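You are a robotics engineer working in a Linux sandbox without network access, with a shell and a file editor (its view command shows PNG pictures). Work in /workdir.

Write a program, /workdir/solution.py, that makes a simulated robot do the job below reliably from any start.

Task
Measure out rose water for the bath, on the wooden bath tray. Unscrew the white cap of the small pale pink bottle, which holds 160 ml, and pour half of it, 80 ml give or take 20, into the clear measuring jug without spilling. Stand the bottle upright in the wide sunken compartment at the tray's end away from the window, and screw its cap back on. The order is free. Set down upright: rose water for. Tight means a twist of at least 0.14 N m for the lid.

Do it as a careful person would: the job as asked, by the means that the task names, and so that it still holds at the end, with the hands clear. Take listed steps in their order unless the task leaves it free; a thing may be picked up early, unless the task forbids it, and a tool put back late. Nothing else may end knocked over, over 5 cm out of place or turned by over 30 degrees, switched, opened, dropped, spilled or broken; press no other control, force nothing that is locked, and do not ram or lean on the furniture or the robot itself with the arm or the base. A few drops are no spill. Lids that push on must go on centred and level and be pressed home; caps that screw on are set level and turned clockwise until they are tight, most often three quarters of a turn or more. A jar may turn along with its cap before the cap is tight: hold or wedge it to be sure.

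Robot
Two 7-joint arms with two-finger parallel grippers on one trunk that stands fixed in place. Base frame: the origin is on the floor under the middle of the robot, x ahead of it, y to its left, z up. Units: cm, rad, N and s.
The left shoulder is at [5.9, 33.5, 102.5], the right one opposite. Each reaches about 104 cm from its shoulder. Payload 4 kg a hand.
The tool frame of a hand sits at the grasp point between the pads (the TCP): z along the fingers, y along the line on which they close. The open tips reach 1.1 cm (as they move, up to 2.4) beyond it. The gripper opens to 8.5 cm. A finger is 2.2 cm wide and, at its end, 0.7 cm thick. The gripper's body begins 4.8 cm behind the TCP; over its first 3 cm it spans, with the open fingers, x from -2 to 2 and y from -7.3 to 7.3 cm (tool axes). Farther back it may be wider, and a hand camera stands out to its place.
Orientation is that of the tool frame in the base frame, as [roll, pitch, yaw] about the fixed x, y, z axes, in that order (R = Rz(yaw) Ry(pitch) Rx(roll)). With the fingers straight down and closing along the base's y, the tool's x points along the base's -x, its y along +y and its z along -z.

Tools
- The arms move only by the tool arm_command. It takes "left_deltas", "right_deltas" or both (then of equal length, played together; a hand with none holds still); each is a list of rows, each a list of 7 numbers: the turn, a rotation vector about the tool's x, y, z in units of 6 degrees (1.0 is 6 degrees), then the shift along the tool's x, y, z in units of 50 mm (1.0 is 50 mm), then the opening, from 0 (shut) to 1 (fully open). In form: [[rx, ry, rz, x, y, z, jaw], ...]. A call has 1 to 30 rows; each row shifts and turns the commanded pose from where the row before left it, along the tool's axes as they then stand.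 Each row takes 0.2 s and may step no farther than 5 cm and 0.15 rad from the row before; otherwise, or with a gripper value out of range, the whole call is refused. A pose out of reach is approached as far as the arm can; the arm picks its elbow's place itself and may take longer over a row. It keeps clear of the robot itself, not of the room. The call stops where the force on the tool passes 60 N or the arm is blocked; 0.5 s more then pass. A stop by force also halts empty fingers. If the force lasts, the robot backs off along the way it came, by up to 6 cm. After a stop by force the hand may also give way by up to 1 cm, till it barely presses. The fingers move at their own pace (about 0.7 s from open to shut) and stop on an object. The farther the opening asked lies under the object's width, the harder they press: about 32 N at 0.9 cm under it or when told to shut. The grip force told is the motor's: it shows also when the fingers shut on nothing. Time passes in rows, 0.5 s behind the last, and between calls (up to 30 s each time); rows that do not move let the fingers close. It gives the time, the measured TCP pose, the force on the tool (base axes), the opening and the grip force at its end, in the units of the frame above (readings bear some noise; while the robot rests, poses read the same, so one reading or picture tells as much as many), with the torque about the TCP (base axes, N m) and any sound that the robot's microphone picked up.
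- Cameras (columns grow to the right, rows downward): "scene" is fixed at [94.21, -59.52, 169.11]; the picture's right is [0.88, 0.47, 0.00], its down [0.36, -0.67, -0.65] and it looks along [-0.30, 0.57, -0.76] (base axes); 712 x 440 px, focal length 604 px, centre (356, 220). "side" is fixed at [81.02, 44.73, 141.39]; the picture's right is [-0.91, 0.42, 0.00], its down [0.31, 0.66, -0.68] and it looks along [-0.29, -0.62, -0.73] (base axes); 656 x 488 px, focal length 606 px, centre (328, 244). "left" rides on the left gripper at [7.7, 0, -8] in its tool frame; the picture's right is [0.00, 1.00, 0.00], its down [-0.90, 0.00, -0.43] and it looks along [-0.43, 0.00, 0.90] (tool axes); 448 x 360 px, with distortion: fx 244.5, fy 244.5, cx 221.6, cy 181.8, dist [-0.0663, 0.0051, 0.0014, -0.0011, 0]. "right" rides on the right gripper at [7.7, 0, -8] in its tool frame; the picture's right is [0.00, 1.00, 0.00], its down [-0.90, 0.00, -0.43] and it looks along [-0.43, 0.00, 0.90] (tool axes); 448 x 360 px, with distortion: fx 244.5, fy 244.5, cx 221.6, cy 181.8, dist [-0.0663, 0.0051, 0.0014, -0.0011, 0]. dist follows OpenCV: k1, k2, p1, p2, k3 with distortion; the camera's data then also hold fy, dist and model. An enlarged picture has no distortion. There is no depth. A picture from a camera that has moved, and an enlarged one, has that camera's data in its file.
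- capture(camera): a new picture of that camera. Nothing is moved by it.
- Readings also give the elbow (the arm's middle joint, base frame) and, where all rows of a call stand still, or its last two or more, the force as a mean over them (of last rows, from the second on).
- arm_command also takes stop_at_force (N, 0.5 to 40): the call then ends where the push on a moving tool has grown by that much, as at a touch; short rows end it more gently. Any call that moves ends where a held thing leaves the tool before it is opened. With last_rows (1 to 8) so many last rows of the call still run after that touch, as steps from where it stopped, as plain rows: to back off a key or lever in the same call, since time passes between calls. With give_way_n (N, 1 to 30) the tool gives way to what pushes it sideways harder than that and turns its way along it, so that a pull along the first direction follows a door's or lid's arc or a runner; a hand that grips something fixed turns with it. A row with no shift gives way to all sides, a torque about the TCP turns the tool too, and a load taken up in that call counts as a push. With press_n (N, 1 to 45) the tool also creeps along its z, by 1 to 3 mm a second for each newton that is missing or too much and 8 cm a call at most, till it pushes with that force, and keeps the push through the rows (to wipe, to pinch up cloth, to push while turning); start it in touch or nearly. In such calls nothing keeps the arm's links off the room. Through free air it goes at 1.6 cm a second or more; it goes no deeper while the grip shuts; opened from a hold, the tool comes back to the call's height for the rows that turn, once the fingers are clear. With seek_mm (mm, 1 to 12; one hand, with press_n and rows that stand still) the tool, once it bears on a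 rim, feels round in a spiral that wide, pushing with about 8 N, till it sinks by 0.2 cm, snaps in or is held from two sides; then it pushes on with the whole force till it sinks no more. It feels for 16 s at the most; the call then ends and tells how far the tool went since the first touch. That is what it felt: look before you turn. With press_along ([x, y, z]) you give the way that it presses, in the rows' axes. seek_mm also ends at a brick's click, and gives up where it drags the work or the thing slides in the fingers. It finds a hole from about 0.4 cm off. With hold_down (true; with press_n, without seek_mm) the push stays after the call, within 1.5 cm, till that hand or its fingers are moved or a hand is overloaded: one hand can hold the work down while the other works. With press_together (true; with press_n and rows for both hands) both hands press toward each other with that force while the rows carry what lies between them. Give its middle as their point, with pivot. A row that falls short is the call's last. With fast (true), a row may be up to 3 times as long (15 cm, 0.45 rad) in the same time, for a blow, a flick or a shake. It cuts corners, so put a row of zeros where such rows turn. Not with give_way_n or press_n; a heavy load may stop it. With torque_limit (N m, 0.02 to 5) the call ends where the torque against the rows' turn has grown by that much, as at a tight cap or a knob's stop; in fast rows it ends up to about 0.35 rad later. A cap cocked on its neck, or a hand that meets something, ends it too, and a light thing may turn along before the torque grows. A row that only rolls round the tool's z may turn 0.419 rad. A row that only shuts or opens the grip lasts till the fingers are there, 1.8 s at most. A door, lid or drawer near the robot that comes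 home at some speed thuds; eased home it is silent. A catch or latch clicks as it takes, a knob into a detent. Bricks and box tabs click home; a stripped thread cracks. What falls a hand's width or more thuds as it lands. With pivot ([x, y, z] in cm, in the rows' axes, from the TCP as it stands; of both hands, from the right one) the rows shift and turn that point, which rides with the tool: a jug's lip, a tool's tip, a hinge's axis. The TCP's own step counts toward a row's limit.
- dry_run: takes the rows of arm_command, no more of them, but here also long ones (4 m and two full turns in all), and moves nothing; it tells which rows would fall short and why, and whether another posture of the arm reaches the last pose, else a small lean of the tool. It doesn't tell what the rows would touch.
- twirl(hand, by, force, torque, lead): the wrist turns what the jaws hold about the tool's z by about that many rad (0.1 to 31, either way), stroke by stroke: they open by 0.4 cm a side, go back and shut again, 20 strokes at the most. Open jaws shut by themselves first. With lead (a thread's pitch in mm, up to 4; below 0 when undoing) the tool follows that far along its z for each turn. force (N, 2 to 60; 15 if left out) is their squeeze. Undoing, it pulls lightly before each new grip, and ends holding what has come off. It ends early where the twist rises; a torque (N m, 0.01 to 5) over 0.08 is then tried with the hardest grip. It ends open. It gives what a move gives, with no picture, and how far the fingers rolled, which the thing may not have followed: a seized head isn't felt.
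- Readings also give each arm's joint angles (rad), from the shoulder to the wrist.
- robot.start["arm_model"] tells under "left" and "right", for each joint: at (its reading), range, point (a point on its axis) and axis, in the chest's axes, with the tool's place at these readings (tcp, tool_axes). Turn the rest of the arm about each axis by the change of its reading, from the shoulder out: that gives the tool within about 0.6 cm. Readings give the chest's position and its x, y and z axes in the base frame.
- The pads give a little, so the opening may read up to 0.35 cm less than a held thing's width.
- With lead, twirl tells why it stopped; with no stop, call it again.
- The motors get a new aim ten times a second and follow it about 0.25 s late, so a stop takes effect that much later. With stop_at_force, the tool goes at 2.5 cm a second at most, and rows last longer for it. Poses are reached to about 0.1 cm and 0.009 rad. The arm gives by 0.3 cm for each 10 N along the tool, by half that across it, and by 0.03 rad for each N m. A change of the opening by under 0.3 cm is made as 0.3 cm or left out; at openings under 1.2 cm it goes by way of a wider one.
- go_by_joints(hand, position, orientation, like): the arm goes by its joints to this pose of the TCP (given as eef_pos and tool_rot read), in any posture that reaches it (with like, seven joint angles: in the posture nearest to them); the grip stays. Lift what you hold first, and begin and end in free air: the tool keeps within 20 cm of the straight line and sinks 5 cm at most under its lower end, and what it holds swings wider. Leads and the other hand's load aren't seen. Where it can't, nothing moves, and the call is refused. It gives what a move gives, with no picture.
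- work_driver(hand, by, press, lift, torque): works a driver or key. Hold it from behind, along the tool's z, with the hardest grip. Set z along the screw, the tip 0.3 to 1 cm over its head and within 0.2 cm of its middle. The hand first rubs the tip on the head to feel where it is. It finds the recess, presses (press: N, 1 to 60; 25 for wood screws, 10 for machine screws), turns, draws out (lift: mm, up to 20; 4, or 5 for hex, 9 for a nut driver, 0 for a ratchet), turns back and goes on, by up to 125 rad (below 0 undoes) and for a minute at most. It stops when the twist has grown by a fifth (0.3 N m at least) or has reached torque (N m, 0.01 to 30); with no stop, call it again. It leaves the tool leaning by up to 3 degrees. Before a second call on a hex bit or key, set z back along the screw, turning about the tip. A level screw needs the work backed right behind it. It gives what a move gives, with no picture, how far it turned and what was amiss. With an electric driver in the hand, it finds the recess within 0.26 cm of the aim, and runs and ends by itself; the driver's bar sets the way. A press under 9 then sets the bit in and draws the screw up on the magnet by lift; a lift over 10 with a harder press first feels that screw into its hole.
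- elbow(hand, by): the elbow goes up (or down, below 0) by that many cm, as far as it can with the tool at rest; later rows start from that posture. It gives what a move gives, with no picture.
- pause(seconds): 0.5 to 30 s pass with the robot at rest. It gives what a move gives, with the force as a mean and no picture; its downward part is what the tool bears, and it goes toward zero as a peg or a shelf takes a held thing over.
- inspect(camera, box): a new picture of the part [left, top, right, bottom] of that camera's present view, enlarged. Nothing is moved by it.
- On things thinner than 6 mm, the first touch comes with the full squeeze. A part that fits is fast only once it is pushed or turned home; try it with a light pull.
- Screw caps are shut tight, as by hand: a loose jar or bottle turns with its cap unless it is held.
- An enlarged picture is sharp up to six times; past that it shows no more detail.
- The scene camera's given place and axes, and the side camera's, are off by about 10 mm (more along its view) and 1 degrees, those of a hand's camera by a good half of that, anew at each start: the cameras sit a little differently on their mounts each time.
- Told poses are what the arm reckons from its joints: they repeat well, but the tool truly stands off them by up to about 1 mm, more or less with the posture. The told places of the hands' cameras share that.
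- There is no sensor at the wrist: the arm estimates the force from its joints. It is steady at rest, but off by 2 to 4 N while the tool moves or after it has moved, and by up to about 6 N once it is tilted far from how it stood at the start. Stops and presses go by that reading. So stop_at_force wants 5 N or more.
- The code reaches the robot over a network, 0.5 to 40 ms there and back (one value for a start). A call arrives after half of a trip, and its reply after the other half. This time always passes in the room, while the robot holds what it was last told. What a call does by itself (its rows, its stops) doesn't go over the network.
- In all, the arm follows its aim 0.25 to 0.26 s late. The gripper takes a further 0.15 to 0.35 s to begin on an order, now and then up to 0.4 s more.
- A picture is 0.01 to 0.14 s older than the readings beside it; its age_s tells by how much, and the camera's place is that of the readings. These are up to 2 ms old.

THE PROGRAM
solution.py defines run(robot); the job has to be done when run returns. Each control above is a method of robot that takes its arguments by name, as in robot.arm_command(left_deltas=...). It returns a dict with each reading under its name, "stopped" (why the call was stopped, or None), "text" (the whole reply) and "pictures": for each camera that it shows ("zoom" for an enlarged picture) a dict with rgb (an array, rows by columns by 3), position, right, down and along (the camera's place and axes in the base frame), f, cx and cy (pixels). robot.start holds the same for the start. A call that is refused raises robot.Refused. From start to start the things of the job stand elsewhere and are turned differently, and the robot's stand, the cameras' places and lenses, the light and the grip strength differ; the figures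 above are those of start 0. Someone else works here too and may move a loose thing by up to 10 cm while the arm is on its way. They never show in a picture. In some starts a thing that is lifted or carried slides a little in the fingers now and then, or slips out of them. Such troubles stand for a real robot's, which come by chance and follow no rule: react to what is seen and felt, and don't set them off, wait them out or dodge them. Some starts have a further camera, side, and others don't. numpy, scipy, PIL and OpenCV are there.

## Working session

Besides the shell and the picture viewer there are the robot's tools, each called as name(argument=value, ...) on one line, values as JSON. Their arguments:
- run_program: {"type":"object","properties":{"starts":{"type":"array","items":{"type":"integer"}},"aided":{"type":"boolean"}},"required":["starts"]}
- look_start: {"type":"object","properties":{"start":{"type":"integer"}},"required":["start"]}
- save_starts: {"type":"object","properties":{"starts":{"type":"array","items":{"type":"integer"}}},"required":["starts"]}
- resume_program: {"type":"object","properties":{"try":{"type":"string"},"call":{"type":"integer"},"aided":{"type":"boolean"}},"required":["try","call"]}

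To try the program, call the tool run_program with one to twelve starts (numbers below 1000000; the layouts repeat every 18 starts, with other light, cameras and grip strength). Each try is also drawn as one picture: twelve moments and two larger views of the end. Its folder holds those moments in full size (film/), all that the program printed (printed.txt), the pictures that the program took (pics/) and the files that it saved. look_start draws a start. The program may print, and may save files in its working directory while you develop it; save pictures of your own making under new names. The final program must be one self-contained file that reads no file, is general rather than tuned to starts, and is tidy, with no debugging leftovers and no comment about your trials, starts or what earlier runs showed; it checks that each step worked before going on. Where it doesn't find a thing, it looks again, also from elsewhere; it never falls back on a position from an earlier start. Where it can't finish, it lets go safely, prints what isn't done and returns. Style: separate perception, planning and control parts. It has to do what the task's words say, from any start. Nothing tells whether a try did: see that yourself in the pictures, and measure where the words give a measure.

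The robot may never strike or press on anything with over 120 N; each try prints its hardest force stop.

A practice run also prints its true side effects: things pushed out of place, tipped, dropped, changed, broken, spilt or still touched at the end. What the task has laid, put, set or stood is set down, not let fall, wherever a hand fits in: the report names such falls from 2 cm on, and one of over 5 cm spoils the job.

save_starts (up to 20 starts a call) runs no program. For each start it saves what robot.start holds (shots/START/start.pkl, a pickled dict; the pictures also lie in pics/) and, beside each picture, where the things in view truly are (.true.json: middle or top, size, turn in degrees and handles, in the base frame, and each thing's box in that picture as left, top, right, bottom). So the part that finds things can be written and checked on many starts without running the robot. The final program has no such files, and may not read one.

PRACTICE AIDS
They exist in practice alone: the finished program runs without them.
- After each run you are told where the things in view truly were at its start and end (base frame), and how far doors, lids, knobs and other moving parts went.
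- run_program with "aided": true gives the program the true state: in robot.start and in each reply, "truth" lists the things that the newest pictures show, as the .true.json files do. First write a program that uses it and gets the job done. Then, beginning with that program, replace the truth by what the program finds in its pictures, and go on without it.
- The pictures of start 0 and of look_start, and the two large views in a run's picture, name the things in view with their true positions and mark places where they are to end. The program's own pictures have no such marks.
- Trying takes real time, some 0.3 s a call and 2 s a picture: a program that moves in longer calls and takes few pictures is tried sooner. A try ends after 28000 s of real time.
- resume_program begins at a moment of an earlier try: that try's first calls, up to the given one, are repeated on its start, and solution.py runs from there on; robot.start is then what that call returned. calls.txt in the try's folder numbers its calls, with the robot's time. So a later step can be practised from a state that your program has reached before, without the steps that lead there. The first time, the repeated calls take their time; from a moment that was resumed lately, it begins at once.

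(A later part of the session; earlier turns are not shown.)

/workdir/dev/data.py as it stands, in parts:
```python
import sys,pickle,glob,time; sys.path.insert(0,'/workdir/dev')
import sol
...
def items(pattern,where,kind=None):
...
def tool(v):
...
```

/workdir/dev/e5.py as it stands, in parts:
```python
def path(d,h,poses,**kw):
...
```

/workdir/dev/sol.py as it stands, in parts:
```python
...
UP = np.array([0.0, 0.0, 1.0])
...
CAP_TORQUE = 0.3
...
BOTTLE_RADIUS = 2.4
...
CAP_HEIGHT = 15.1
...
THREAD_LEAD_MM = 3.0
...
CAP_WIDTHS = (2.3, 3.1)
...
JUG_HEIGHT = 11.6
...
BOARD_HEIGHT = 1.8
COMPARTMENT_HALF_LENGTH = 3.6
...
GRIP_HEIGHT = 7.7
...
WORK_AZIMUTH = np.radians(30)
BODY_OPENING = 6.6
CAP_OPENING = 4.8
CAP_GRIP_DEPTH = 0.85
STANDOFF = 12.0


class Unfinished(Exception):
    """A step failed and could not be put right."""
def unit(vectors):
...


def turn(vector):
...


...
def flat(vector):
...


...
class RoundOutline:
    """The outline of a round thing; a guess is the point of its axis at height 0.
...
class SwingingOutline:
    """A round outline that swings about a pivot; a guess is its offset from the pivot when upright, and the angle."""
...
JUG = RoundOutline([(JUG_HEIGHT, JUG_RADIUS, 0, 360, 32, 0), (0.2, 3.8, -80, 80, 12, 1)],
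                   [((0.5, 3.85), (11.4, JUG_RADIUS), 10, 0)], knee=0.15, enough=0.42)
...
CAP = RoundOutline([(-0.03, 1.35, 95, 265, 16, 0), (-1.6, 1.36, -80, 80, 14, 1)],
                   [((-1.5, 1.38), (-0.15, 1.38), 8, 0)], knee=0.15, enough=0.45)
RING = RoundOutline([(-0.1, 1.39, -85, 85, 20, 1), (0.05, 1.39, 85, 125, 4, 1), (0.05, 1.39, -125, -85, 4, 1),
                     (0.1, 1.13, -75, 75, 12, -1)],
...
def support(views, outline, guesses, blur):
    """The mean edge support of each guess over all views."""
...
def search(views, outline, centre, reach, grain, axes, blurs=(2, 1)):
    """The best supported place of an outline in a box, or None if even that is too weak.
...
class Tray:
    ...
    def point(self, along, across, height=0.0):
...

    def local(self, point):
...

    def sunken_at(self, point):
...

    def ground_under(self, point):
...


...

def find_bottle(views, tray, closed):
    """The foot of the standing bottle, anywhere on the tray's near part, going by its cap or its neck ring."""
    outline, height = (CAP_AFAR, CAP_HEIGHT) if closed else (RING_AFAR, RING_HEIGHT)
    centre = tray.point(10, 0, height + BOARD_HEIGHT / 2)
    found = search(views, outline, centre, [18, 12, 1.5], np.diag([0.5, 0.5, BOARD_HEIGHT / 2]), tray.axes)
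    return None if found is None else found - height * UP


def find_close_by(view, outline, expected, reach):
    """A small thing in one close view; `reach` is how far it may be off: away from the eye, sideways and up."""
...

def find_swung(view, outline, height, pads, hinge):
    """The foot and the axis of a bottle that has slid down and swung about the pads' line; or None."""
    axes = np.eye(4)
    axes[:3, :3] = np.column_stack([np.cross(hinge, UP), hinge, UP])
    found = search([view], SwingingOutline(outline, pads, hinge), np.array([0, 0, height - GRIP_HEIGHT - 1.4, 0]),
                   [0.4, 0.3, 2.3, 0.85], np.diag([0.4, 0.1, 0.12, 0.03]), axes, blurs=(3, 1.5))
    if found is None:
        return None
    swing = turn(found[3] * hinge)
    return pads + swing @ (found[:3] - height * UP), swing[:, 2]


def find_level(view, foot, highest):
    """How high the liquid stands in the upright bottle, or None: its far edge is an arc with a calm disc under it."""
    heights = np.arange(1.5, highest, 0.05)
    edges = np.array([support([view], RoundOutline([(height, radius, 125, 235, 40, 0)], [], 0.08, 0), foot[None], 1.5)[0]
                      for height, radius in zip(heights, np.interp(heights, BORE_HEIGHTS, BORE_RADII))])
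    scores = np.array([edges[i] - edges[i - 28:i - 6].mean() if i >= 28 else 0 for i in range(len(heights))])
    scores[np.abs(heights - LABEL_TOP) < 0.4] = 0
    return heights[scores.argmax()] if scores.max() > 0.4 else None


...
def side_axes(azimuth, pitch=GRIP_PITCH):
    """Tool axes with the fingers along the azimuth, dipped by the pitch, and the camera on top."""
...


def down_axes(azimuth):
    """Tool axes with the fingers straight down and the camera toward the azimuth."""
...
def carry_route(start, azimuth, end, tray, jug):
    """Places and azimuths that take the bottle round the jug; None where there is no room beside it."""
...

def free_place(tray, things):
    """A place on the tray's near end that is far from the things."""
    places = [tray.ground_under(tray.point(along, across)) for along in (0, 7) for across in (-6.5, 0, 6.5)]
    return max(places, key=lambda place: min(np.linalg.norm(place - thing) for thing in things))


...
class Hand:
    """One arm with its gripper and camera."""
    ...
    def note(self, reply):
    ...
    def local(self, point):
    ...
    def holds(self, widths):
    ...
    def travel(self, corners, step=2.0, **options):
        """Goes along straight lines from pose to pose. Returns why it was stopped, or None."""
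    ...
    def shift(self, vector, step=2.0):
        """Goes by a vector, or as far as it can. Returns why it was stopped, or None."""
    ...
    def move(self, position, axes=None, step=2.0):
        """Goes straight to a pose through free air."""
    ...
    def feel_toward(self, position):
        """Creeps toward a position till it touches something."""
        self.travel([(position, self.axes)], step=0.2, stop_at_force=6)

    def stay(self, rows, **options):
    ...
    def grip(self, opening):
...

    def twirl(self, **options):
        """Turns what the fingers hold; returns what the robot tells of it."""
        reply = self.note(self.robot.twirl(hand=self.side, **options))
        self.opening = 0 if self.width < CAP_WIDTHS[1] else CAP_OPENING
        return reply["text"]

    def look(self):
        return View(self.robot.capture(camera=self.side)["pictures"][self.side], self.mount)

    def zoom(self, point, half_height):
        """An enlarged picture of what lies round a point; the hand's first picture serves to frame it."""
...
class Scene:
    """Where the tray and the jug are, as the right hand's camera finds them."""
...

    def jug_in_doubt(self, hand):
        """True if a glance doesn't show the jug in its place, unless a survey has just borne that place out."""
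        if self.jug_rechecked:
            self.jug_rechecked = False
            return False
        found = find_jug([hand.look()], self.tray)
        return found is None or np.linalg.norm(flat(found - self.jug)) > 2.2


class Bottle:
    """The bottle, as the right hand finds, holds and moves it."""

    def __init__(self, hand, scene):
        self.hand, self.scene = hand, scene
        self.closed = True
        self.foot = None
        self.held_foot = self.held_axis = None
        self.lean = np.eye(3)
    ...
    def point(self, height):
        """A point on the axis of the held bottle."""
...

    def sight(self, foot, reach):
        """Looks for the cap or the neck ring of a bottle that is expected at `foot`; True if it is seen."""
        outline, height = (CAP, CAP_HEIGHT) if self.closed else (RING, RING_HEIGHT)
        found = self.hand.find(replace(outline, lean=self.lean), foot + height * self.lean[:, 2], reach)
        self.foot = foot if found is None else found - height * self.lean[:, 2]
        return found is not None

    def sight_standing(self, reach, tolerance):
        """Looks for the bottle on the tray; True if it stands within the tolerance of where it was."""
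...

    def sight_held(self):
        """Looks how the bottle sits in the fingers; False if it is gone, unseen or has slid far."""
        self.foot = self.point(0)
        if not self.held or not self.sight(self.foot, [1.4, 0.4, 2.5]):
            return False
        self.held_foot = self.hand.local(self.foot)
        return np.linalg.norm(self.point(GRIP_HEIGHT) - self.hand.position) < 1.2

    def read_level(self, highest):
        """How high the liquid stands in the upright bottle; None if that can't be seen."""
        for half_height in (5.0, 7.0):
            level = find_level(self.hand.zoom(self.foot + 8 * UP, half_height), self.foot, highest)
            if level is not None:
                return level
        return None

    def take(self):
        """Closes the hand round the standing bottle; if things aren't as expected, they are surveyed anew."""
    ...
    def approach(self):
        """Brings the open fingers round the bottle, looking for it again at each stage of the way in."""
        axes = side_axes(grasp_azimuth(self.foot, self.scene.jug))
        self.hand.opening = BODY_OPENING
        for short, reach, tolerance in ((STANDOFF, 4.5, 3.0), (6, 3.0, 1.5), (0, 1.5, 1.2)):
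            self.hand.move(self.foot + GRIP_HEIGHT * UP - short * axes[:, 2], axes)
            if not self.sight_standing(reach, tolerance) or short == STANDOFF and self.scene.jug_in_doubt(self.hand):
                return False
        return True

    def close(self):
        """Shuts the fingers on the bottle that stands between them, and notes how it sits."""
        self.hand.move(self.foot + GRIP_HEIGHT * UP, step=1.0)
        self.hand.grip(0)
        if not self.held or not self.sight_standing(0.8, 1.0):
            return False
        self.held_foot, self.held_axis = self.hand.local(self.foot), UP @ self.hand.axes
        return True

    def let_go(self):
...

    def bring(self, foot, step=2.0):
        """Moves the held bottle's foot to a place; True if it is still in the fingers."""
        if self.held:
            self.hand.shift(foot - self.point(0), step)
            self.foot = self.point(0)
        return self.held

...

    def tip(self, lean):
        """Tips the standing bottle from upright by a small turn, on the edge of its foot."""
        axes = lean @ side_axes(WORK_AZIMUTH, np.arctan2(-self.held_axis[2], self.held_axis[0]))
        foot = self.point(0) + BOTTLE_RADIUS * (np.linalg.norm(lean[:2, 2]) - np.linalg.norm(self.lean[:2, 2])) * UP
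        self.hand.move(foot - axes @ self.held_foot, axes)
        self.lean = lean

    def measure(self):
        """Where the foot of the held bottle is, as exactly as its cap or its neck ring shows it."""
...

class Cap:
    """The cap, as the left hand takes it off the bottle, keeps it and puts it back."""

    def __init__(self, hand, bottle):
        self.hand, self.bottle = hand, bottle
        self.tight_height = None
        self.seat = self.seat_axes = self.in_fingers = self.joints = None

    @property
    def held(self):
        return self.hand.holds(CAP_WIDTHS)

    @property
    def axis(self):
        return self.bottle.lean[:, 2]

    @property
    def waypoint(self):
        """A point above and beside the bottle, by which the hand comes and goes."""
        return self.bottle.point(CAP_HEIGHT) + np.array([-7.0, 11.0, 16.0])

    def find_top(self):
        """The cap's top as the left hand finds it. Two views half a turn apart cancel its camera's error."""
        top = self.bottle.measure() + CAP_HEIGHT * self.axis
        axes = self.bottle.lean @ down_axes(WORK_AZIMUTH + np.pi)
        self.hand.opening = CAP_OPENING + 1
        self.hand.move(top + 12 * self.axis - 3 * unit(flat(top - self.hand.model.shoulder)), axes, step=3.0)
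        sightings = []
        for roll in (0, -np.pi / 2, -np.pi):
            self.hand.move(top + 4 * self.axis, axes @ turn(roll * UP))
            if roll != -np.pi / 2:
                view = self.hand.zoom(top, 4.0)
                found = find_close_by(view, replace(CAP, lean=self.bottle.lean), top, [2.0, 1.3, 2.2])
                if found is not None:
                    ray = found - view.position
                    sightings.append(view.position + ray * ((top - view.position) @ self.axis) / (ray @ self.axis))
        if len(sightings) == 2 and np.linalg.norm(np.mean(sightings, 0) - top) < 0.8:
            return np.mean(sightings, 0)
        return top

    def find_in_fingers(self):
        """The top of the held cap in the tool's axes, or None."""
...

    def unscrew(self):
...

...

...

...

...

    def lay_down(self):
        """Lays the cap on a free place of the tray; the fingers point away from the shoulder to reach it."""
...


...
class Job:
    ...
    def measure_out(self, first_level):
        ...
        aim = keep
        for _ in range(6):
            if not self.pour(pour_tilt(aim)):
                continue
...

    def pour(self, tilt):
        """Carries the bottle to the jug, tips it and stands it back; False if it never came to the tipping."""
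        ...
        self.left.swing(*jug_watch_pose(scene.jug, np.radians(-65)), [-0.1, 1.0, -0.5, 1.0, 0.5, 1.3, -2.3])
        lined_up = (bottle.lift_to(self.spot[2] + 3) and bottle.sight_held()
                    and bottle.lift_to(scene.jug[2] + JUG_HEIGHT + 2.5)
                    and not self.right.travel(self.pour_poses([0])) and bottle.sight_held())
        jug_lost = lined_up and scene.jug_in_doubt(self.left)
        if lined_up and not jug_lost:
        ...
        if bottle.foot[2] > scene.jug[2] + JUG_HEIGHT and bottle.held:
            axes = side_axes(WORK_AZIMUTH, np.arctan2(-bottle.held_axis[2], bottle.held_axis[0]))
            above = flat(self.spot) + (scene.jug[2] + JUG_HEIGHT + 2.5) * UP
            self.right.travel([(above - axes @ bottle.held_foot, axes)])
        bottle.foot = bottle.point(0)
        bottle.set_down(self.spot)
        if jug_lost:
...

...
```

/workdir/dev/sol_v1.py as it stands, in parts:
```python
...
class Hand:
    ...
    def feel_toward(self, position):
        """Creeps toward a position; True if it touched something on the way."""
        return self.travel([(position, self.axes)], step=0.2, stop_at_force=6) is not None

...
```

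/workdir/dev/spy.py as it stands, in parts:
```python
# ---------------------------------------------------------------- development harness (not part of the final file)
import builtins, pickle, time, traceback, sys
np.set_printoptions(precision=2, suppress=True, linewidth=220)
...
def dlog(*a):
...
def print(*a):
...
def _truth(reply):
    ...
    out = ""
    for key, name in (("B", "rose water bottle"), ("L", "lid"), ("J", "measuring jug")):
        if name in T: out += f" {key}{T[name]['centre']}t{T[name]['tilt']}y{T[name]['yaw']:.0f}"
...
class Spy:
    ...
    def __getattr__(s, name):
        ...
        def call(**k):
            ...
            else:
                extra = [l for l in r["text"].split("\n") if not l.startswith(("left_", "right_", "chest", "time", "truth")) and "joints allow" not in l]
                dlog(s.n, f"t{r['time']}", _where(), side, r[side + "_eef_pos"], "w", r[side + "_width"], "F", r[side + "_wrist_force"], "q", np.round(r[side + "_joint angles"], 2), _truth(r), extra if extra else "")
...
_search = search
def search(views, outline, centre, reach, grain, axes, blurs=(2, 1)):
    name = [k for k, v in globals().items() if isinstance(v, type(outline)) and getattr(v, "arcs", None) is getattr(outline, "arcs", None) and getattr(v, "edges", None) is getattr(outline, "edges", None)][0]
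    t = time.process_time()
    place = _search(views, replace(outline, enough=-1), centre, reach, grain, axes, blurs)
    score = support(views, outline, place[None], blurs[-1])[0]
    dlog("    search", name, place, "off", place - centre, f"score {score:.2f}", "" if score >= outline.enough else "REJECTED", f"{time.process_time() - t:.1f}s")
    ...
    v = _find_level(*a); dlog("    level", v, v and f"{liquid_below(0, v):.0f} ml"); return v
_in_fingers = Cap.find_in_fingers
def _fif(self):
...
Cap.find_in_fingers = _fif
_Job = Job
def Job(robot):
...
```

View /tmp/v.png

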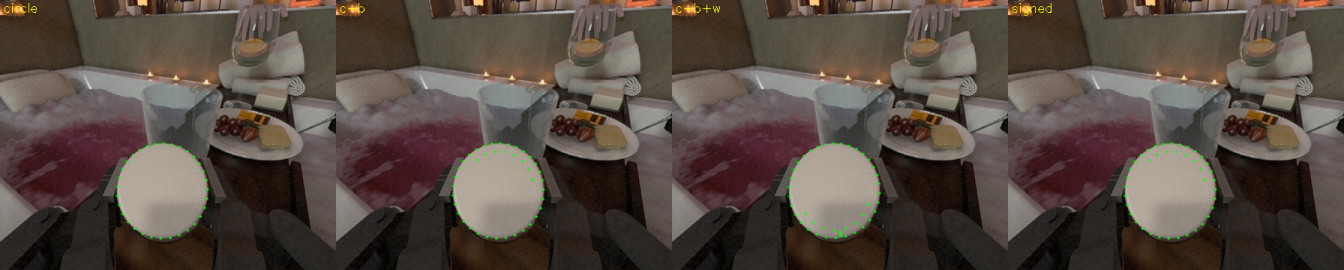

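```bash
cd /workdir && python3 - <<'E'
s = open('dev/sol.py').read()
def rep(a, b):
    global s
    assert s.count(a) == 1, (s.count(a), a)
    s = s.replace(a, b)
def between(a, b, new):
    global s
    i = s.index(a); j = s.index(b, i)
    s = s[:i] + new + s[j:]

rep('''RING = RoundOutline([(-0.1''', '''CAP_FROM_ABOVE = RoundOutline([(-0.05, 1.38, 0, 360, 32, 0), (-1.6, 1.36, -70, 70, 8, 0)],
                              [((-1.5, 1.38), (-0.15, 1.38), 3, 0)], knee=0.15, enough=0.52)
RING = RoundOutline([(-0.1''')
between("def find_swung(", "def find_level(", '''def find_swung_bottle(view, pads, hinge):
    """The foot and the axis of a closed bottle that has slid down and swung about the pads' line; or None."""
    axes = np.eye(4)
    axes[:3, :3] = np.column_stack([np.cross(hinge, UP), hinge, UP])
    centre = np.array([0, 0, CAP_HEIGHT - GRIP_HEIGHT - 1.4, 0])
    found = search([view], SwingingOutline(CAP_FROM_ABOVE, pads, hinge), centre, [0.15, 0.3, 2.3, 0.85],
                   np.diag([0.2, 0.1, 0.12, 0.03]), axes, blurs=(3, 1.5))
    if found is None:
        return None
    swing = turn(found[3] * hinge)
    return pads + swing @ (found[:3] - CAP_HEIGHT * UP), swing[:, 2]


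''')
rep('''def find_bottle(views''', '''def shows_jug(view, foot, enough):
    """Whether a single view shows the jug within 2 cm of its place."""
    return search([view], replace(JUG, enough=enough), foot, [2, 2, 0.9], np.diag([0.6, 0.6, 0.9]), np.eye(3)) is not None


def find_bottle(views''')
rep('''def free_place(''', '''def firm_place(tray, foot):
    """The nearest place where the bottle stands with its whole foot, on the board or else in the compartment."""
    along, across, _ = tray.local(foot)
    if along > COMPARTMENT_HALF_LENGTH + BOTTLE_RADIUS:
        return tray.ground_under(foot)
    return tray.point(np.clip(along, -0.4, 0.4), np.clip(across, -5.3, 5.3))


def free_place(''')
rep('''        """Creeps toward a position till it touches something."""
        self.travel([(position, self.axes)], step=0.2, stop_at_force=6)''',
'''        """Creeps toward a position; True if it touched something on the way."""
        return self.travel([(position, self.axes)], step=0.2, stop_at_force=6) is not None''')
between("    def twirl(self, **options):", "    def look(self):", '''    def twirl(self, sense, **options):
        """Turns the cap along its thread till something ends that. Returns the angle and why it ended, or None."""
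        rolled = 0.0
        for _ in range(3):
            reply = self.note(self.robot.twirl(hand=self.side, by=7.0 * sense, lead=THREAD_LEAD_MM * sense, **options))
            self.opening = 0 if self.width < CAP_WIDTHS[1] else CAP_OPENING
            rolled += reply["fingers rolled"]
            if reply["stopped"]:
                break
        return abs(rolled), reply["stopped"] or ""

''')
between("    def jug_in_doubt(", "class Bottle:", '''    def jug_in_doubt(self, hand, enough):
        """True if a glance doesn't show the jug in its place, unless a survey has just borne that place out."""
        borne_out, self.jug_rechecked = self.jug_rechecked, False
        return not borne_out and not shows_jug(hand.look(), self.jug, enough)


''')
between("    def sight(self, foot, reach):", "    def sight(self, foot, reach):", '''    def upright_axes(self, azimuth=None):
        """The tool's axes that hold the bottle upright, with the fingers toward the azimuth, or as they point now."""
        if azimuth is None:
            azimuth = np.arctan2(self.hand.axes[1, 2], self.hand.axes[0, 2])
        return side_axes(azimuth, max(np.arctan2(-self.held_axis[2], self.held_axis[0]), 0))

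''')
between("    def sight_held(self):", "    def read_level(", '''    def sight_held(self):
        """Looks how the bottle sits in the fingers; False if it is gone, unseen, or has slid or swung far."""
        expected = self.foot = self.point(0)
        if not self.held:
            return False
        seen = self.sight(expected, [1.5, 0.4, 2.6])
        if self.closed and (not seen or np.linalg.norm(flat(self.foot - expected)) > 1.1):
            swung = find_swung_bottle(self.hand.look(), self.hand.position, unit(flat(self.hand.axes[:, 1])))
            if swung:
                self.foot, self.held_axis = swung[0], swung[1] @ self.hand.axes
        self.held_foot = self.hand.local(self.foot)
        return seen and np.linalg.norm(self.foot + GRIP_HEIGHT * UP - self.hand.position) < 1.2

''')
rep('''            if not self.sight_standing(reach, tolerance) or short == STANDOFF and self.scene.jug_in_doubt(self.hand):
                return False
''', '''            if not self.sight_standing(reach, tolerance):
                return False
            if short == STANDOFF and self.scene.jug_in_doubt(self.hand, enough=0.36):
                return False
''')
rep('''        self.hand.move(self.foot + GRIP_HEIGHT * UP, step=1.0)
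        self.hand.grip(0)
        if not self.held or not self.sight_standing(0.8, 1.0):
            return False
        self.held_foot, self.held_axis = self.hand.local(self.foot), UP @ self.hand.axes
        return True
''', '''        self.held_axis = UP @ side_axes(0)
        self.hand.move(self.foot + GRIP_HEIGHT * UP, self.upright_axes(), step=1.0)
        self.hand.grip(0)
        seen = self.held and self.sight_standing(0.8, 1.0)
        self.held_foot = self.hand.local(self.foot)
        return seen
''')
between("    def bring(self, foot", "    def tip(self, lean):", '''    def bring(self, feet, azimuths=None, step=1.0):
        """Takes the upright bottle's foot through the places; True if it got there and is still in the fingers."""
        if not self.held:
            return False
        all_axes = [self.upright_axes(azimuth) for azimuth in azimuths or [None] * len(feet)]
        stopped = self.hand.travel([(foot - axes @ self.held_foot, axes) for foot, axes in zip(feet, all_axes)], step)
        self.foot = self.point(0)
        return self.held and not stopped

    def lift_to(self, height):
        return self.bring([flat(self.foot) + height * UP])

    def lower(self, place):
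        """Lowers the held bottle onto a place of the tray till it bears; False if it hangs on an edge."""
        if np.linalg.norm(self.foot - place) > 0.9:
            hover = flat(place) + (self.scene.tray.centre[2] + CARRY_HEIGHT) * UP
            height = max(self.foot[2], hover[2])
            self.bring([flat(self.foot) + height * UP, flat(place) + height * UP, hover])
            self.sight_held()
            self.bring([hover])
        if self.held:
            self.hand.feel_toward(self.hand.position - (self.foot[2] - place[2] + 1.2) * UP)
        self.sight_held()
        return not self.held or self.foot[2] < place[2] + BOARD_HEIGHT / 2

    def set_down(self, place):
        """Stands the bottle at a place, lets it settle upright and grips it afresh, also if it has slipped out."""
        if not any(self.lower(place + along * self.scene.tray.axes[:, 0]) for along in (0, -1.2, 1.2)):
            raise Unfinished("the bottle would not stand level on the tray")
        was_held = self.held
        self.hand.grip(BODY_OPENING)
        self.hand.stay(4)
        if not (was_held and self.sight_standing(1.5, 1.2) and self.close()):
            self.foot = self.scene.tray.ground_under(self.foot)
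            self.let_go()
            self.take()

    def carry(self, spot):
        """Carries the standing bottle just above the tray, round the jug, to above a spot; True if it got there."""
        azimuth = np.arctan2(self.hand.axes[1, 2], self.hand.axes[0, 2])
        route = carry_route(self.foot, azimuth, spot, self.scene.tray, self.scene.jug)
        height = self.scene.tray.centre[2] + CARRY_HEIGHT + (0 if route else JUG_HEIGHT)
        places, azimuths = zip(*route or [(spot, WORK_AZIMUTH)])
        self.lift_to(height)
        if not self.sight_held():
            return False
        arrived = self.bring([flat(place) + height * UP for place in places], azimuths, step=2.0)
        self.sight_held()
        return arrived

    def stand_at(self, spot):
        """Stands the bottle at a spot in the compartment, and keeps hold of it."""
        for _ in range(10):
            if self.scene.tray.sunken_at(self.foot) and np.linalg.norm(self.foot - spot) < 1.3:
                return
            self.set_down(spot if self.carry(spot) else firm_place(self.scene.tray, self.foot))
        raise Unfinished("the bottle could not be stood in the compartment")

''')
rep('''        axes = lean @ side_axes(WORK_AZIMUTH, np.arctan2(-self.held_axis[2], self.held_axis[0]))
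''', '''        axes = lean @ self.upright_axes(WORK_AZIMUTH)
''')
rep("STANDOFF = 12.0\n", "STANDOFF = 12.0\nCARRY_HEIGHT = BOARD_HEIGHT + 2.0\n")

between("class Cap:", "    def lay_down(self):", '''class Cap:
    """The cap, as the left hand takes it off the bottle, keeps it and puts it back."""

    def __init__(self, hand, bottle):
        self.hand, self.bottle = hand, bottle
        self.tight_height = None
        self.seat = self.seat_axes = self.joints = None

    @property
    def held(self):
        return self.hand.holds(CAP_WIDTHS)

    @property
    def axis(self):
        return self.bottle.lean[:, 2]

    @property
    def waypoint(self):
        """A point above and beside the bottle, by which the hand comes and goes."""
        return self.bottle.point(CAP_HEIGHT) + np.array([-7.0, 11.0, 16.0])

    def find_top(self):
        """The cap's top as the left hand finds it. Two views half a turn apart cancel its camera's error."""
        top = self.bottle.foot + CAP_HEIGHT * self.axis
        axes = self.bottle.lean @ down_axes(WORK_AZIMUTH + np.pi)
        self.hand.opening = CAP_OPENING + 1
        self.hand.move(top + 12 * self.axis - 3 * unit(flat(top - self.hand.model.shoulder)), axes, step=3.0)
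        sightings = []
        for roll in (0, -np.pi / 2, -np.pi):
            self.hand.move(top + 4 * self.axis, axes @ turn(roll * UP))
            if roll != -np.pi / 2:
                view = self.hand.zoom(top, 4.0)
                found = find_close_by(view, replace(CAP_FROM_ABOVE, lean=self.bottle.lean), top, [2.0, 1.3, 2.2])
                if found is not None:
                    ray = found - view.position
                    sightings.append(view.position + ray * ((top - view.position) @ self.axis) / (ray @ self.axis))
        if len(sightings) == 2 and np.linalg.norm(np.mean(sightings, 0) - top) < 0.8:
            return np.mean(sightings, 0)
        return top

    def let_go(self):
        """Opens the fingers and rises off the cap."""
        self.hand.grip(CAP_OPENING)
        self.hand.shift(5 * self.axis, step=1.0)

    def take_off(self):
        """Unscrews the cap and lifts it off the neck, noting where the hand stood as it came free."""
        for _ in range(4):
            self.hand.move(self.find_top() + CAP_GRIP_DEPTH * self.axis, step=1.0)
            self.hand.grip(0)
            if self.held and "come off" in self.hand.twirl(-1, force=30, torque=1.5)[1]:
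                free, self.seat_axes = self.hand.position, self.hand.axes
                self.hand.shift(5 * self.axis, step=1.0)
                if self.held:
                    self.bottle.closed = False
                    self.seat = free - self.bottle.measure()
                    return
            self.let_go()
            self.bottle.measure()
        raise Unfinished("the cap would not come off")

    def unscrew(self):
        """Takes the cap off the held bottle and out of the way."""
        closed_foot = self.bottle.measure()
        self.take_off()
        self.tight_height = (closed_foot - self.bottle.foot) @ self.axis
        self.hand.move(self.waypoint)
        self.joints = self.hand.joints

    def screw_on(self):
        """Puts the cap back and turns it tight; one that doesn't come down as far as it sat is taken off again."""
        self.hand.swing(self.waypoint, self.seat_axes, self.joints)
        for attempt in range(3):
            if attempt:
                self.take_off()
            open_foot = self.bottle.measure()
            self.set_on_neck(open_foot + self.seat)
            rolled, stopped = self.hand.twirl(1, force=20, torque=CAP_TORQUE)
            self.let_go()
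            self.bottle.closed = True
            if not self.bottle.sight(open_foot, [1.0, 0.6, 1.6]):
                self.bottle.closed = False
                break
            height = (self.bottle.foot - open_foot) @ self.axis
            if "torque asked for" in stopped and rolled > np.pi and abs(height - self.tight_height) < 0.25:
                self.hand.move(self.waypoint)
                return
        raise Unfinished("the cap would not screw on tight")

    def set_on_neck(self, seat):
        """Lowers the cap onto the start of its thread and takes it afresh; on the rim, it feels round for the neck."""
        def height():
            return (self.hand.position - seat) @ self.axis

        self.hand.move(seat + 5 * self.axis, self.seat_axes)
        self.hand.move(seat + 2 * self.axis, self.seat_axes, step=1.0)
        if not self.held or not self.hand.feel_toward(seat - 1.4 * self.axis):
            raise Unfinished("the cap did not meet the neck")
        touch, touch_height = self.hand.position, height()
        for width in (6, 10) if touch_height > -0.25 else ():
            self.hand.stay(2, press_n=8, seek_mm=width)
            if height() < touch_height - 0.5:
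                break
            self.hand.move(touch, self.seat_axes, step=0.3)
        if height() > 0.35:
            raise Unfinished("the cap would not go onto the neck")
        self.hand.grip(CAP_OPENING)
        self.hand.shift(-(height() + 0.5) * self.axis)

''')
rep("(bottle.lift_to(self.spot[2] + 3) and", "(bottle.lift_to(self.spot[2] + 2) and")
rep("scene.jug_in_doubt(self.left)", "scene.jug_in_doubt(self.left, enough=0.48)")
rep('''            axes = side_axes(WORK_AZIMUTH, np.arctan2(-bottle.held_axis[2], bottle.held_axis[0]))
            above = flat(self.spot) + (scene.jug[2] + JUG_HEIGHT + 2.5) * UP
            self.right.travel([(above - axes @ bottle.held_foot, axes)])
        bottle.foot = bottle.point(0)
''', '''            bottle.bring([flat(self.spot) + (scene.jug[2] + JUG_HEIGHT + 2.5) * UP], [WORK_AZIMUTH], step=2.0)
        bottle.foot = bottle.point(0)
''')
rep("        for _ in range(6):\n            if not self.pour(", "        for _ in range(10):\n            if not self.pour(")
open('dev/sol.py', 'w').write(s)

p = open('dev/spy.py').read()
i = p.index("_in_fingers = Cap"); j = p.index("_Job = Job")
p = p[:i] + p[j:]
p = p.replace('''    name = [k for k, v''', '''    name = "SWUNG" if isinstance(outline, SwingingOutline) else [k for k, v''')
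p = p.replace('''    place = _search(views, replace(outline, enough=-1), centre, reach, grain, axes, blurs)
''', '''    weak = copy.copy(outline); weak.enough = -1
    place = _search(views, weak, centre, reach, grain, axes, blurs)
''').replace("import builtins,", "import copy, builtins,")
p = p.replace('''                extra = [l''', '''                if name == "twirl": dlog("    keys", {k: v for k, v in r.items() if not k.startswith(("left_", "right_", "chest", "truth", "text"))})
                extra = [l''')
open('dev/spy.py', 'w').write(p)
E
cat > dev/build.sh <<'E'
#!/bin/sh
# build.sh [hook ...] : solution.py = program + logging harness + test hooks
cd /workdir; cat dev/sol.py dev/spy.py > solution.py
for h in "$@"; do cat dev/hook_$h.py >> solution.py; done
python3 -m py_compile solution.py
E
cat > dev/hook_drag.py <<'E'

_bring = Bottle.bring
_once = {"drag": True}
def _drag(self, feet, azimuths=None, step=1.0):
    if azimuths and len(feet) > 3 and _once.pop("drag", False):
        dlog("HOOK drag"); self.hand.grip(5.2); self.hand.grip(0)
    return _bring(self, feet, azimuths, step)
Bottle.bring = _drag
E
cat > dev/hook_jug.py <<'E'

_doubt = Scene.jug_in_doubt
_once2 = {"jug": True}
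def _d(self, hand, enough):
    v = _doubt(self, hand, enough)
    if hand.side == "left" and _once2.pop("jug", False): dlog("HOOK jug"); return True
    return v
Scene.jug_in_doubt = _d
E
cat > dev/hook_short.py <<'E'

_tilt = pour_tilt
_once3 = {"short": True}
def pour_tilt(keep): return _tilt(keep + 25)
E
cat > dev/hook_redo.py <<'E'

_twirl = Hand.twirl
_once4 = {"redo": True}
def _t(self, sense, **k):
    rolled, stopped = _twirl(self, sense, **k)
    if sense > 0 and _once4.pop("redo", False): dlog("HOOK redo"); return 0.5, stopped
    return rolled, stopped
Hand.twirl = _t
E
cat > dev/hook_bail.py <<'E'

def _b(self, seat): raise Unfinished("HOOK bail")
Cap.set_on_neck = _b
E
cat > /tmp/t3.py <<'E'
import sys; sys.path.insert(0,'/workdir/dev')
from data import *
out=[]
for d in items('01[34]_*','sight_held'):
    if not d['closed']: continue
    v=d['view']; grip,A=tool(v); hinge=unit(flat(A[:,1])); B=d['T']['rose water bottle']
    r=find_swung_bottle(v,grip,hinge)
    out.append((B['tilt'],None if r is None else round(np.degrees(np.arccos(r[1][2])))))
print(out)
out=[]
import sol
for d in items('01[34]_*','find_top'):
    v=d['view']; top=d['foot']+CAP_HEIGHT*d['lean'][:,2]; row=[]
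    for O in (CAP,CAP_FROM_ABOVE):
        O=replace(O,lean=d['lean'],enough=-1); p=find_close_by(v,O,top,[2,1.3,2.2]); ray=p-v.position
        q=v.position+ray*(top-v.position)[2]/ray[2]
        row+=[*(q-np.array(d['T']['lid']['centre']))[:2],support([v],O,p[None],1)[0]]
    out.append(row)
o=np.array(out); m=(o[0::2]+o[1::2])/2
print('err CAP',np.hypot(m[:,0],m[:,1]),'min score',o[:,2].min()); print('err ABOVE',np.hypot(m[:,3],m[:,4]),'min score',o[:,5].min())
E
python3 /tmp/t3.py; dev/build.sh drag jug short redo
```

```text
[(0, 0), (0, 1), (0, 32), (0, 0), (0, 0), (0, 0), (1, 2), (1, 1), (0, 0), (0, 1), (0, 29), (0, 1), (0, 1), (0, 1), (0, 1), (0, 1), (0, 1), (1, 0), (1, 5), (1, 1), (0, 1), (0, 1), (0, 34), (0, 0), (34, 40), (34, 40), (34, 40), (34, 41), (34, 40), (34, 39), (0, 32), (0, 1), (0, 2), (0, 0), (0, 0), (0, 0), (0, 3), (0, 3), (0, 4), (1, 0), (1, 0), (1, 0), (1, 2), (1, 1), (1, None), (0, None), (0, 4), (0, 4), (0, 0), (0, 0), (0, 0), (0, 33), (0, 1), (0, 1)]Traceback (most recent call last):
  File "/tmp/t3.py", line 19, in <module>
    o=np.array(out); m=(o[0::2]+o[1::2])/2
                        ~~~~~~~^~~~~~~~
ValueError: operands could not be broadcast together with shapes (20,6) (19,6) 
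```

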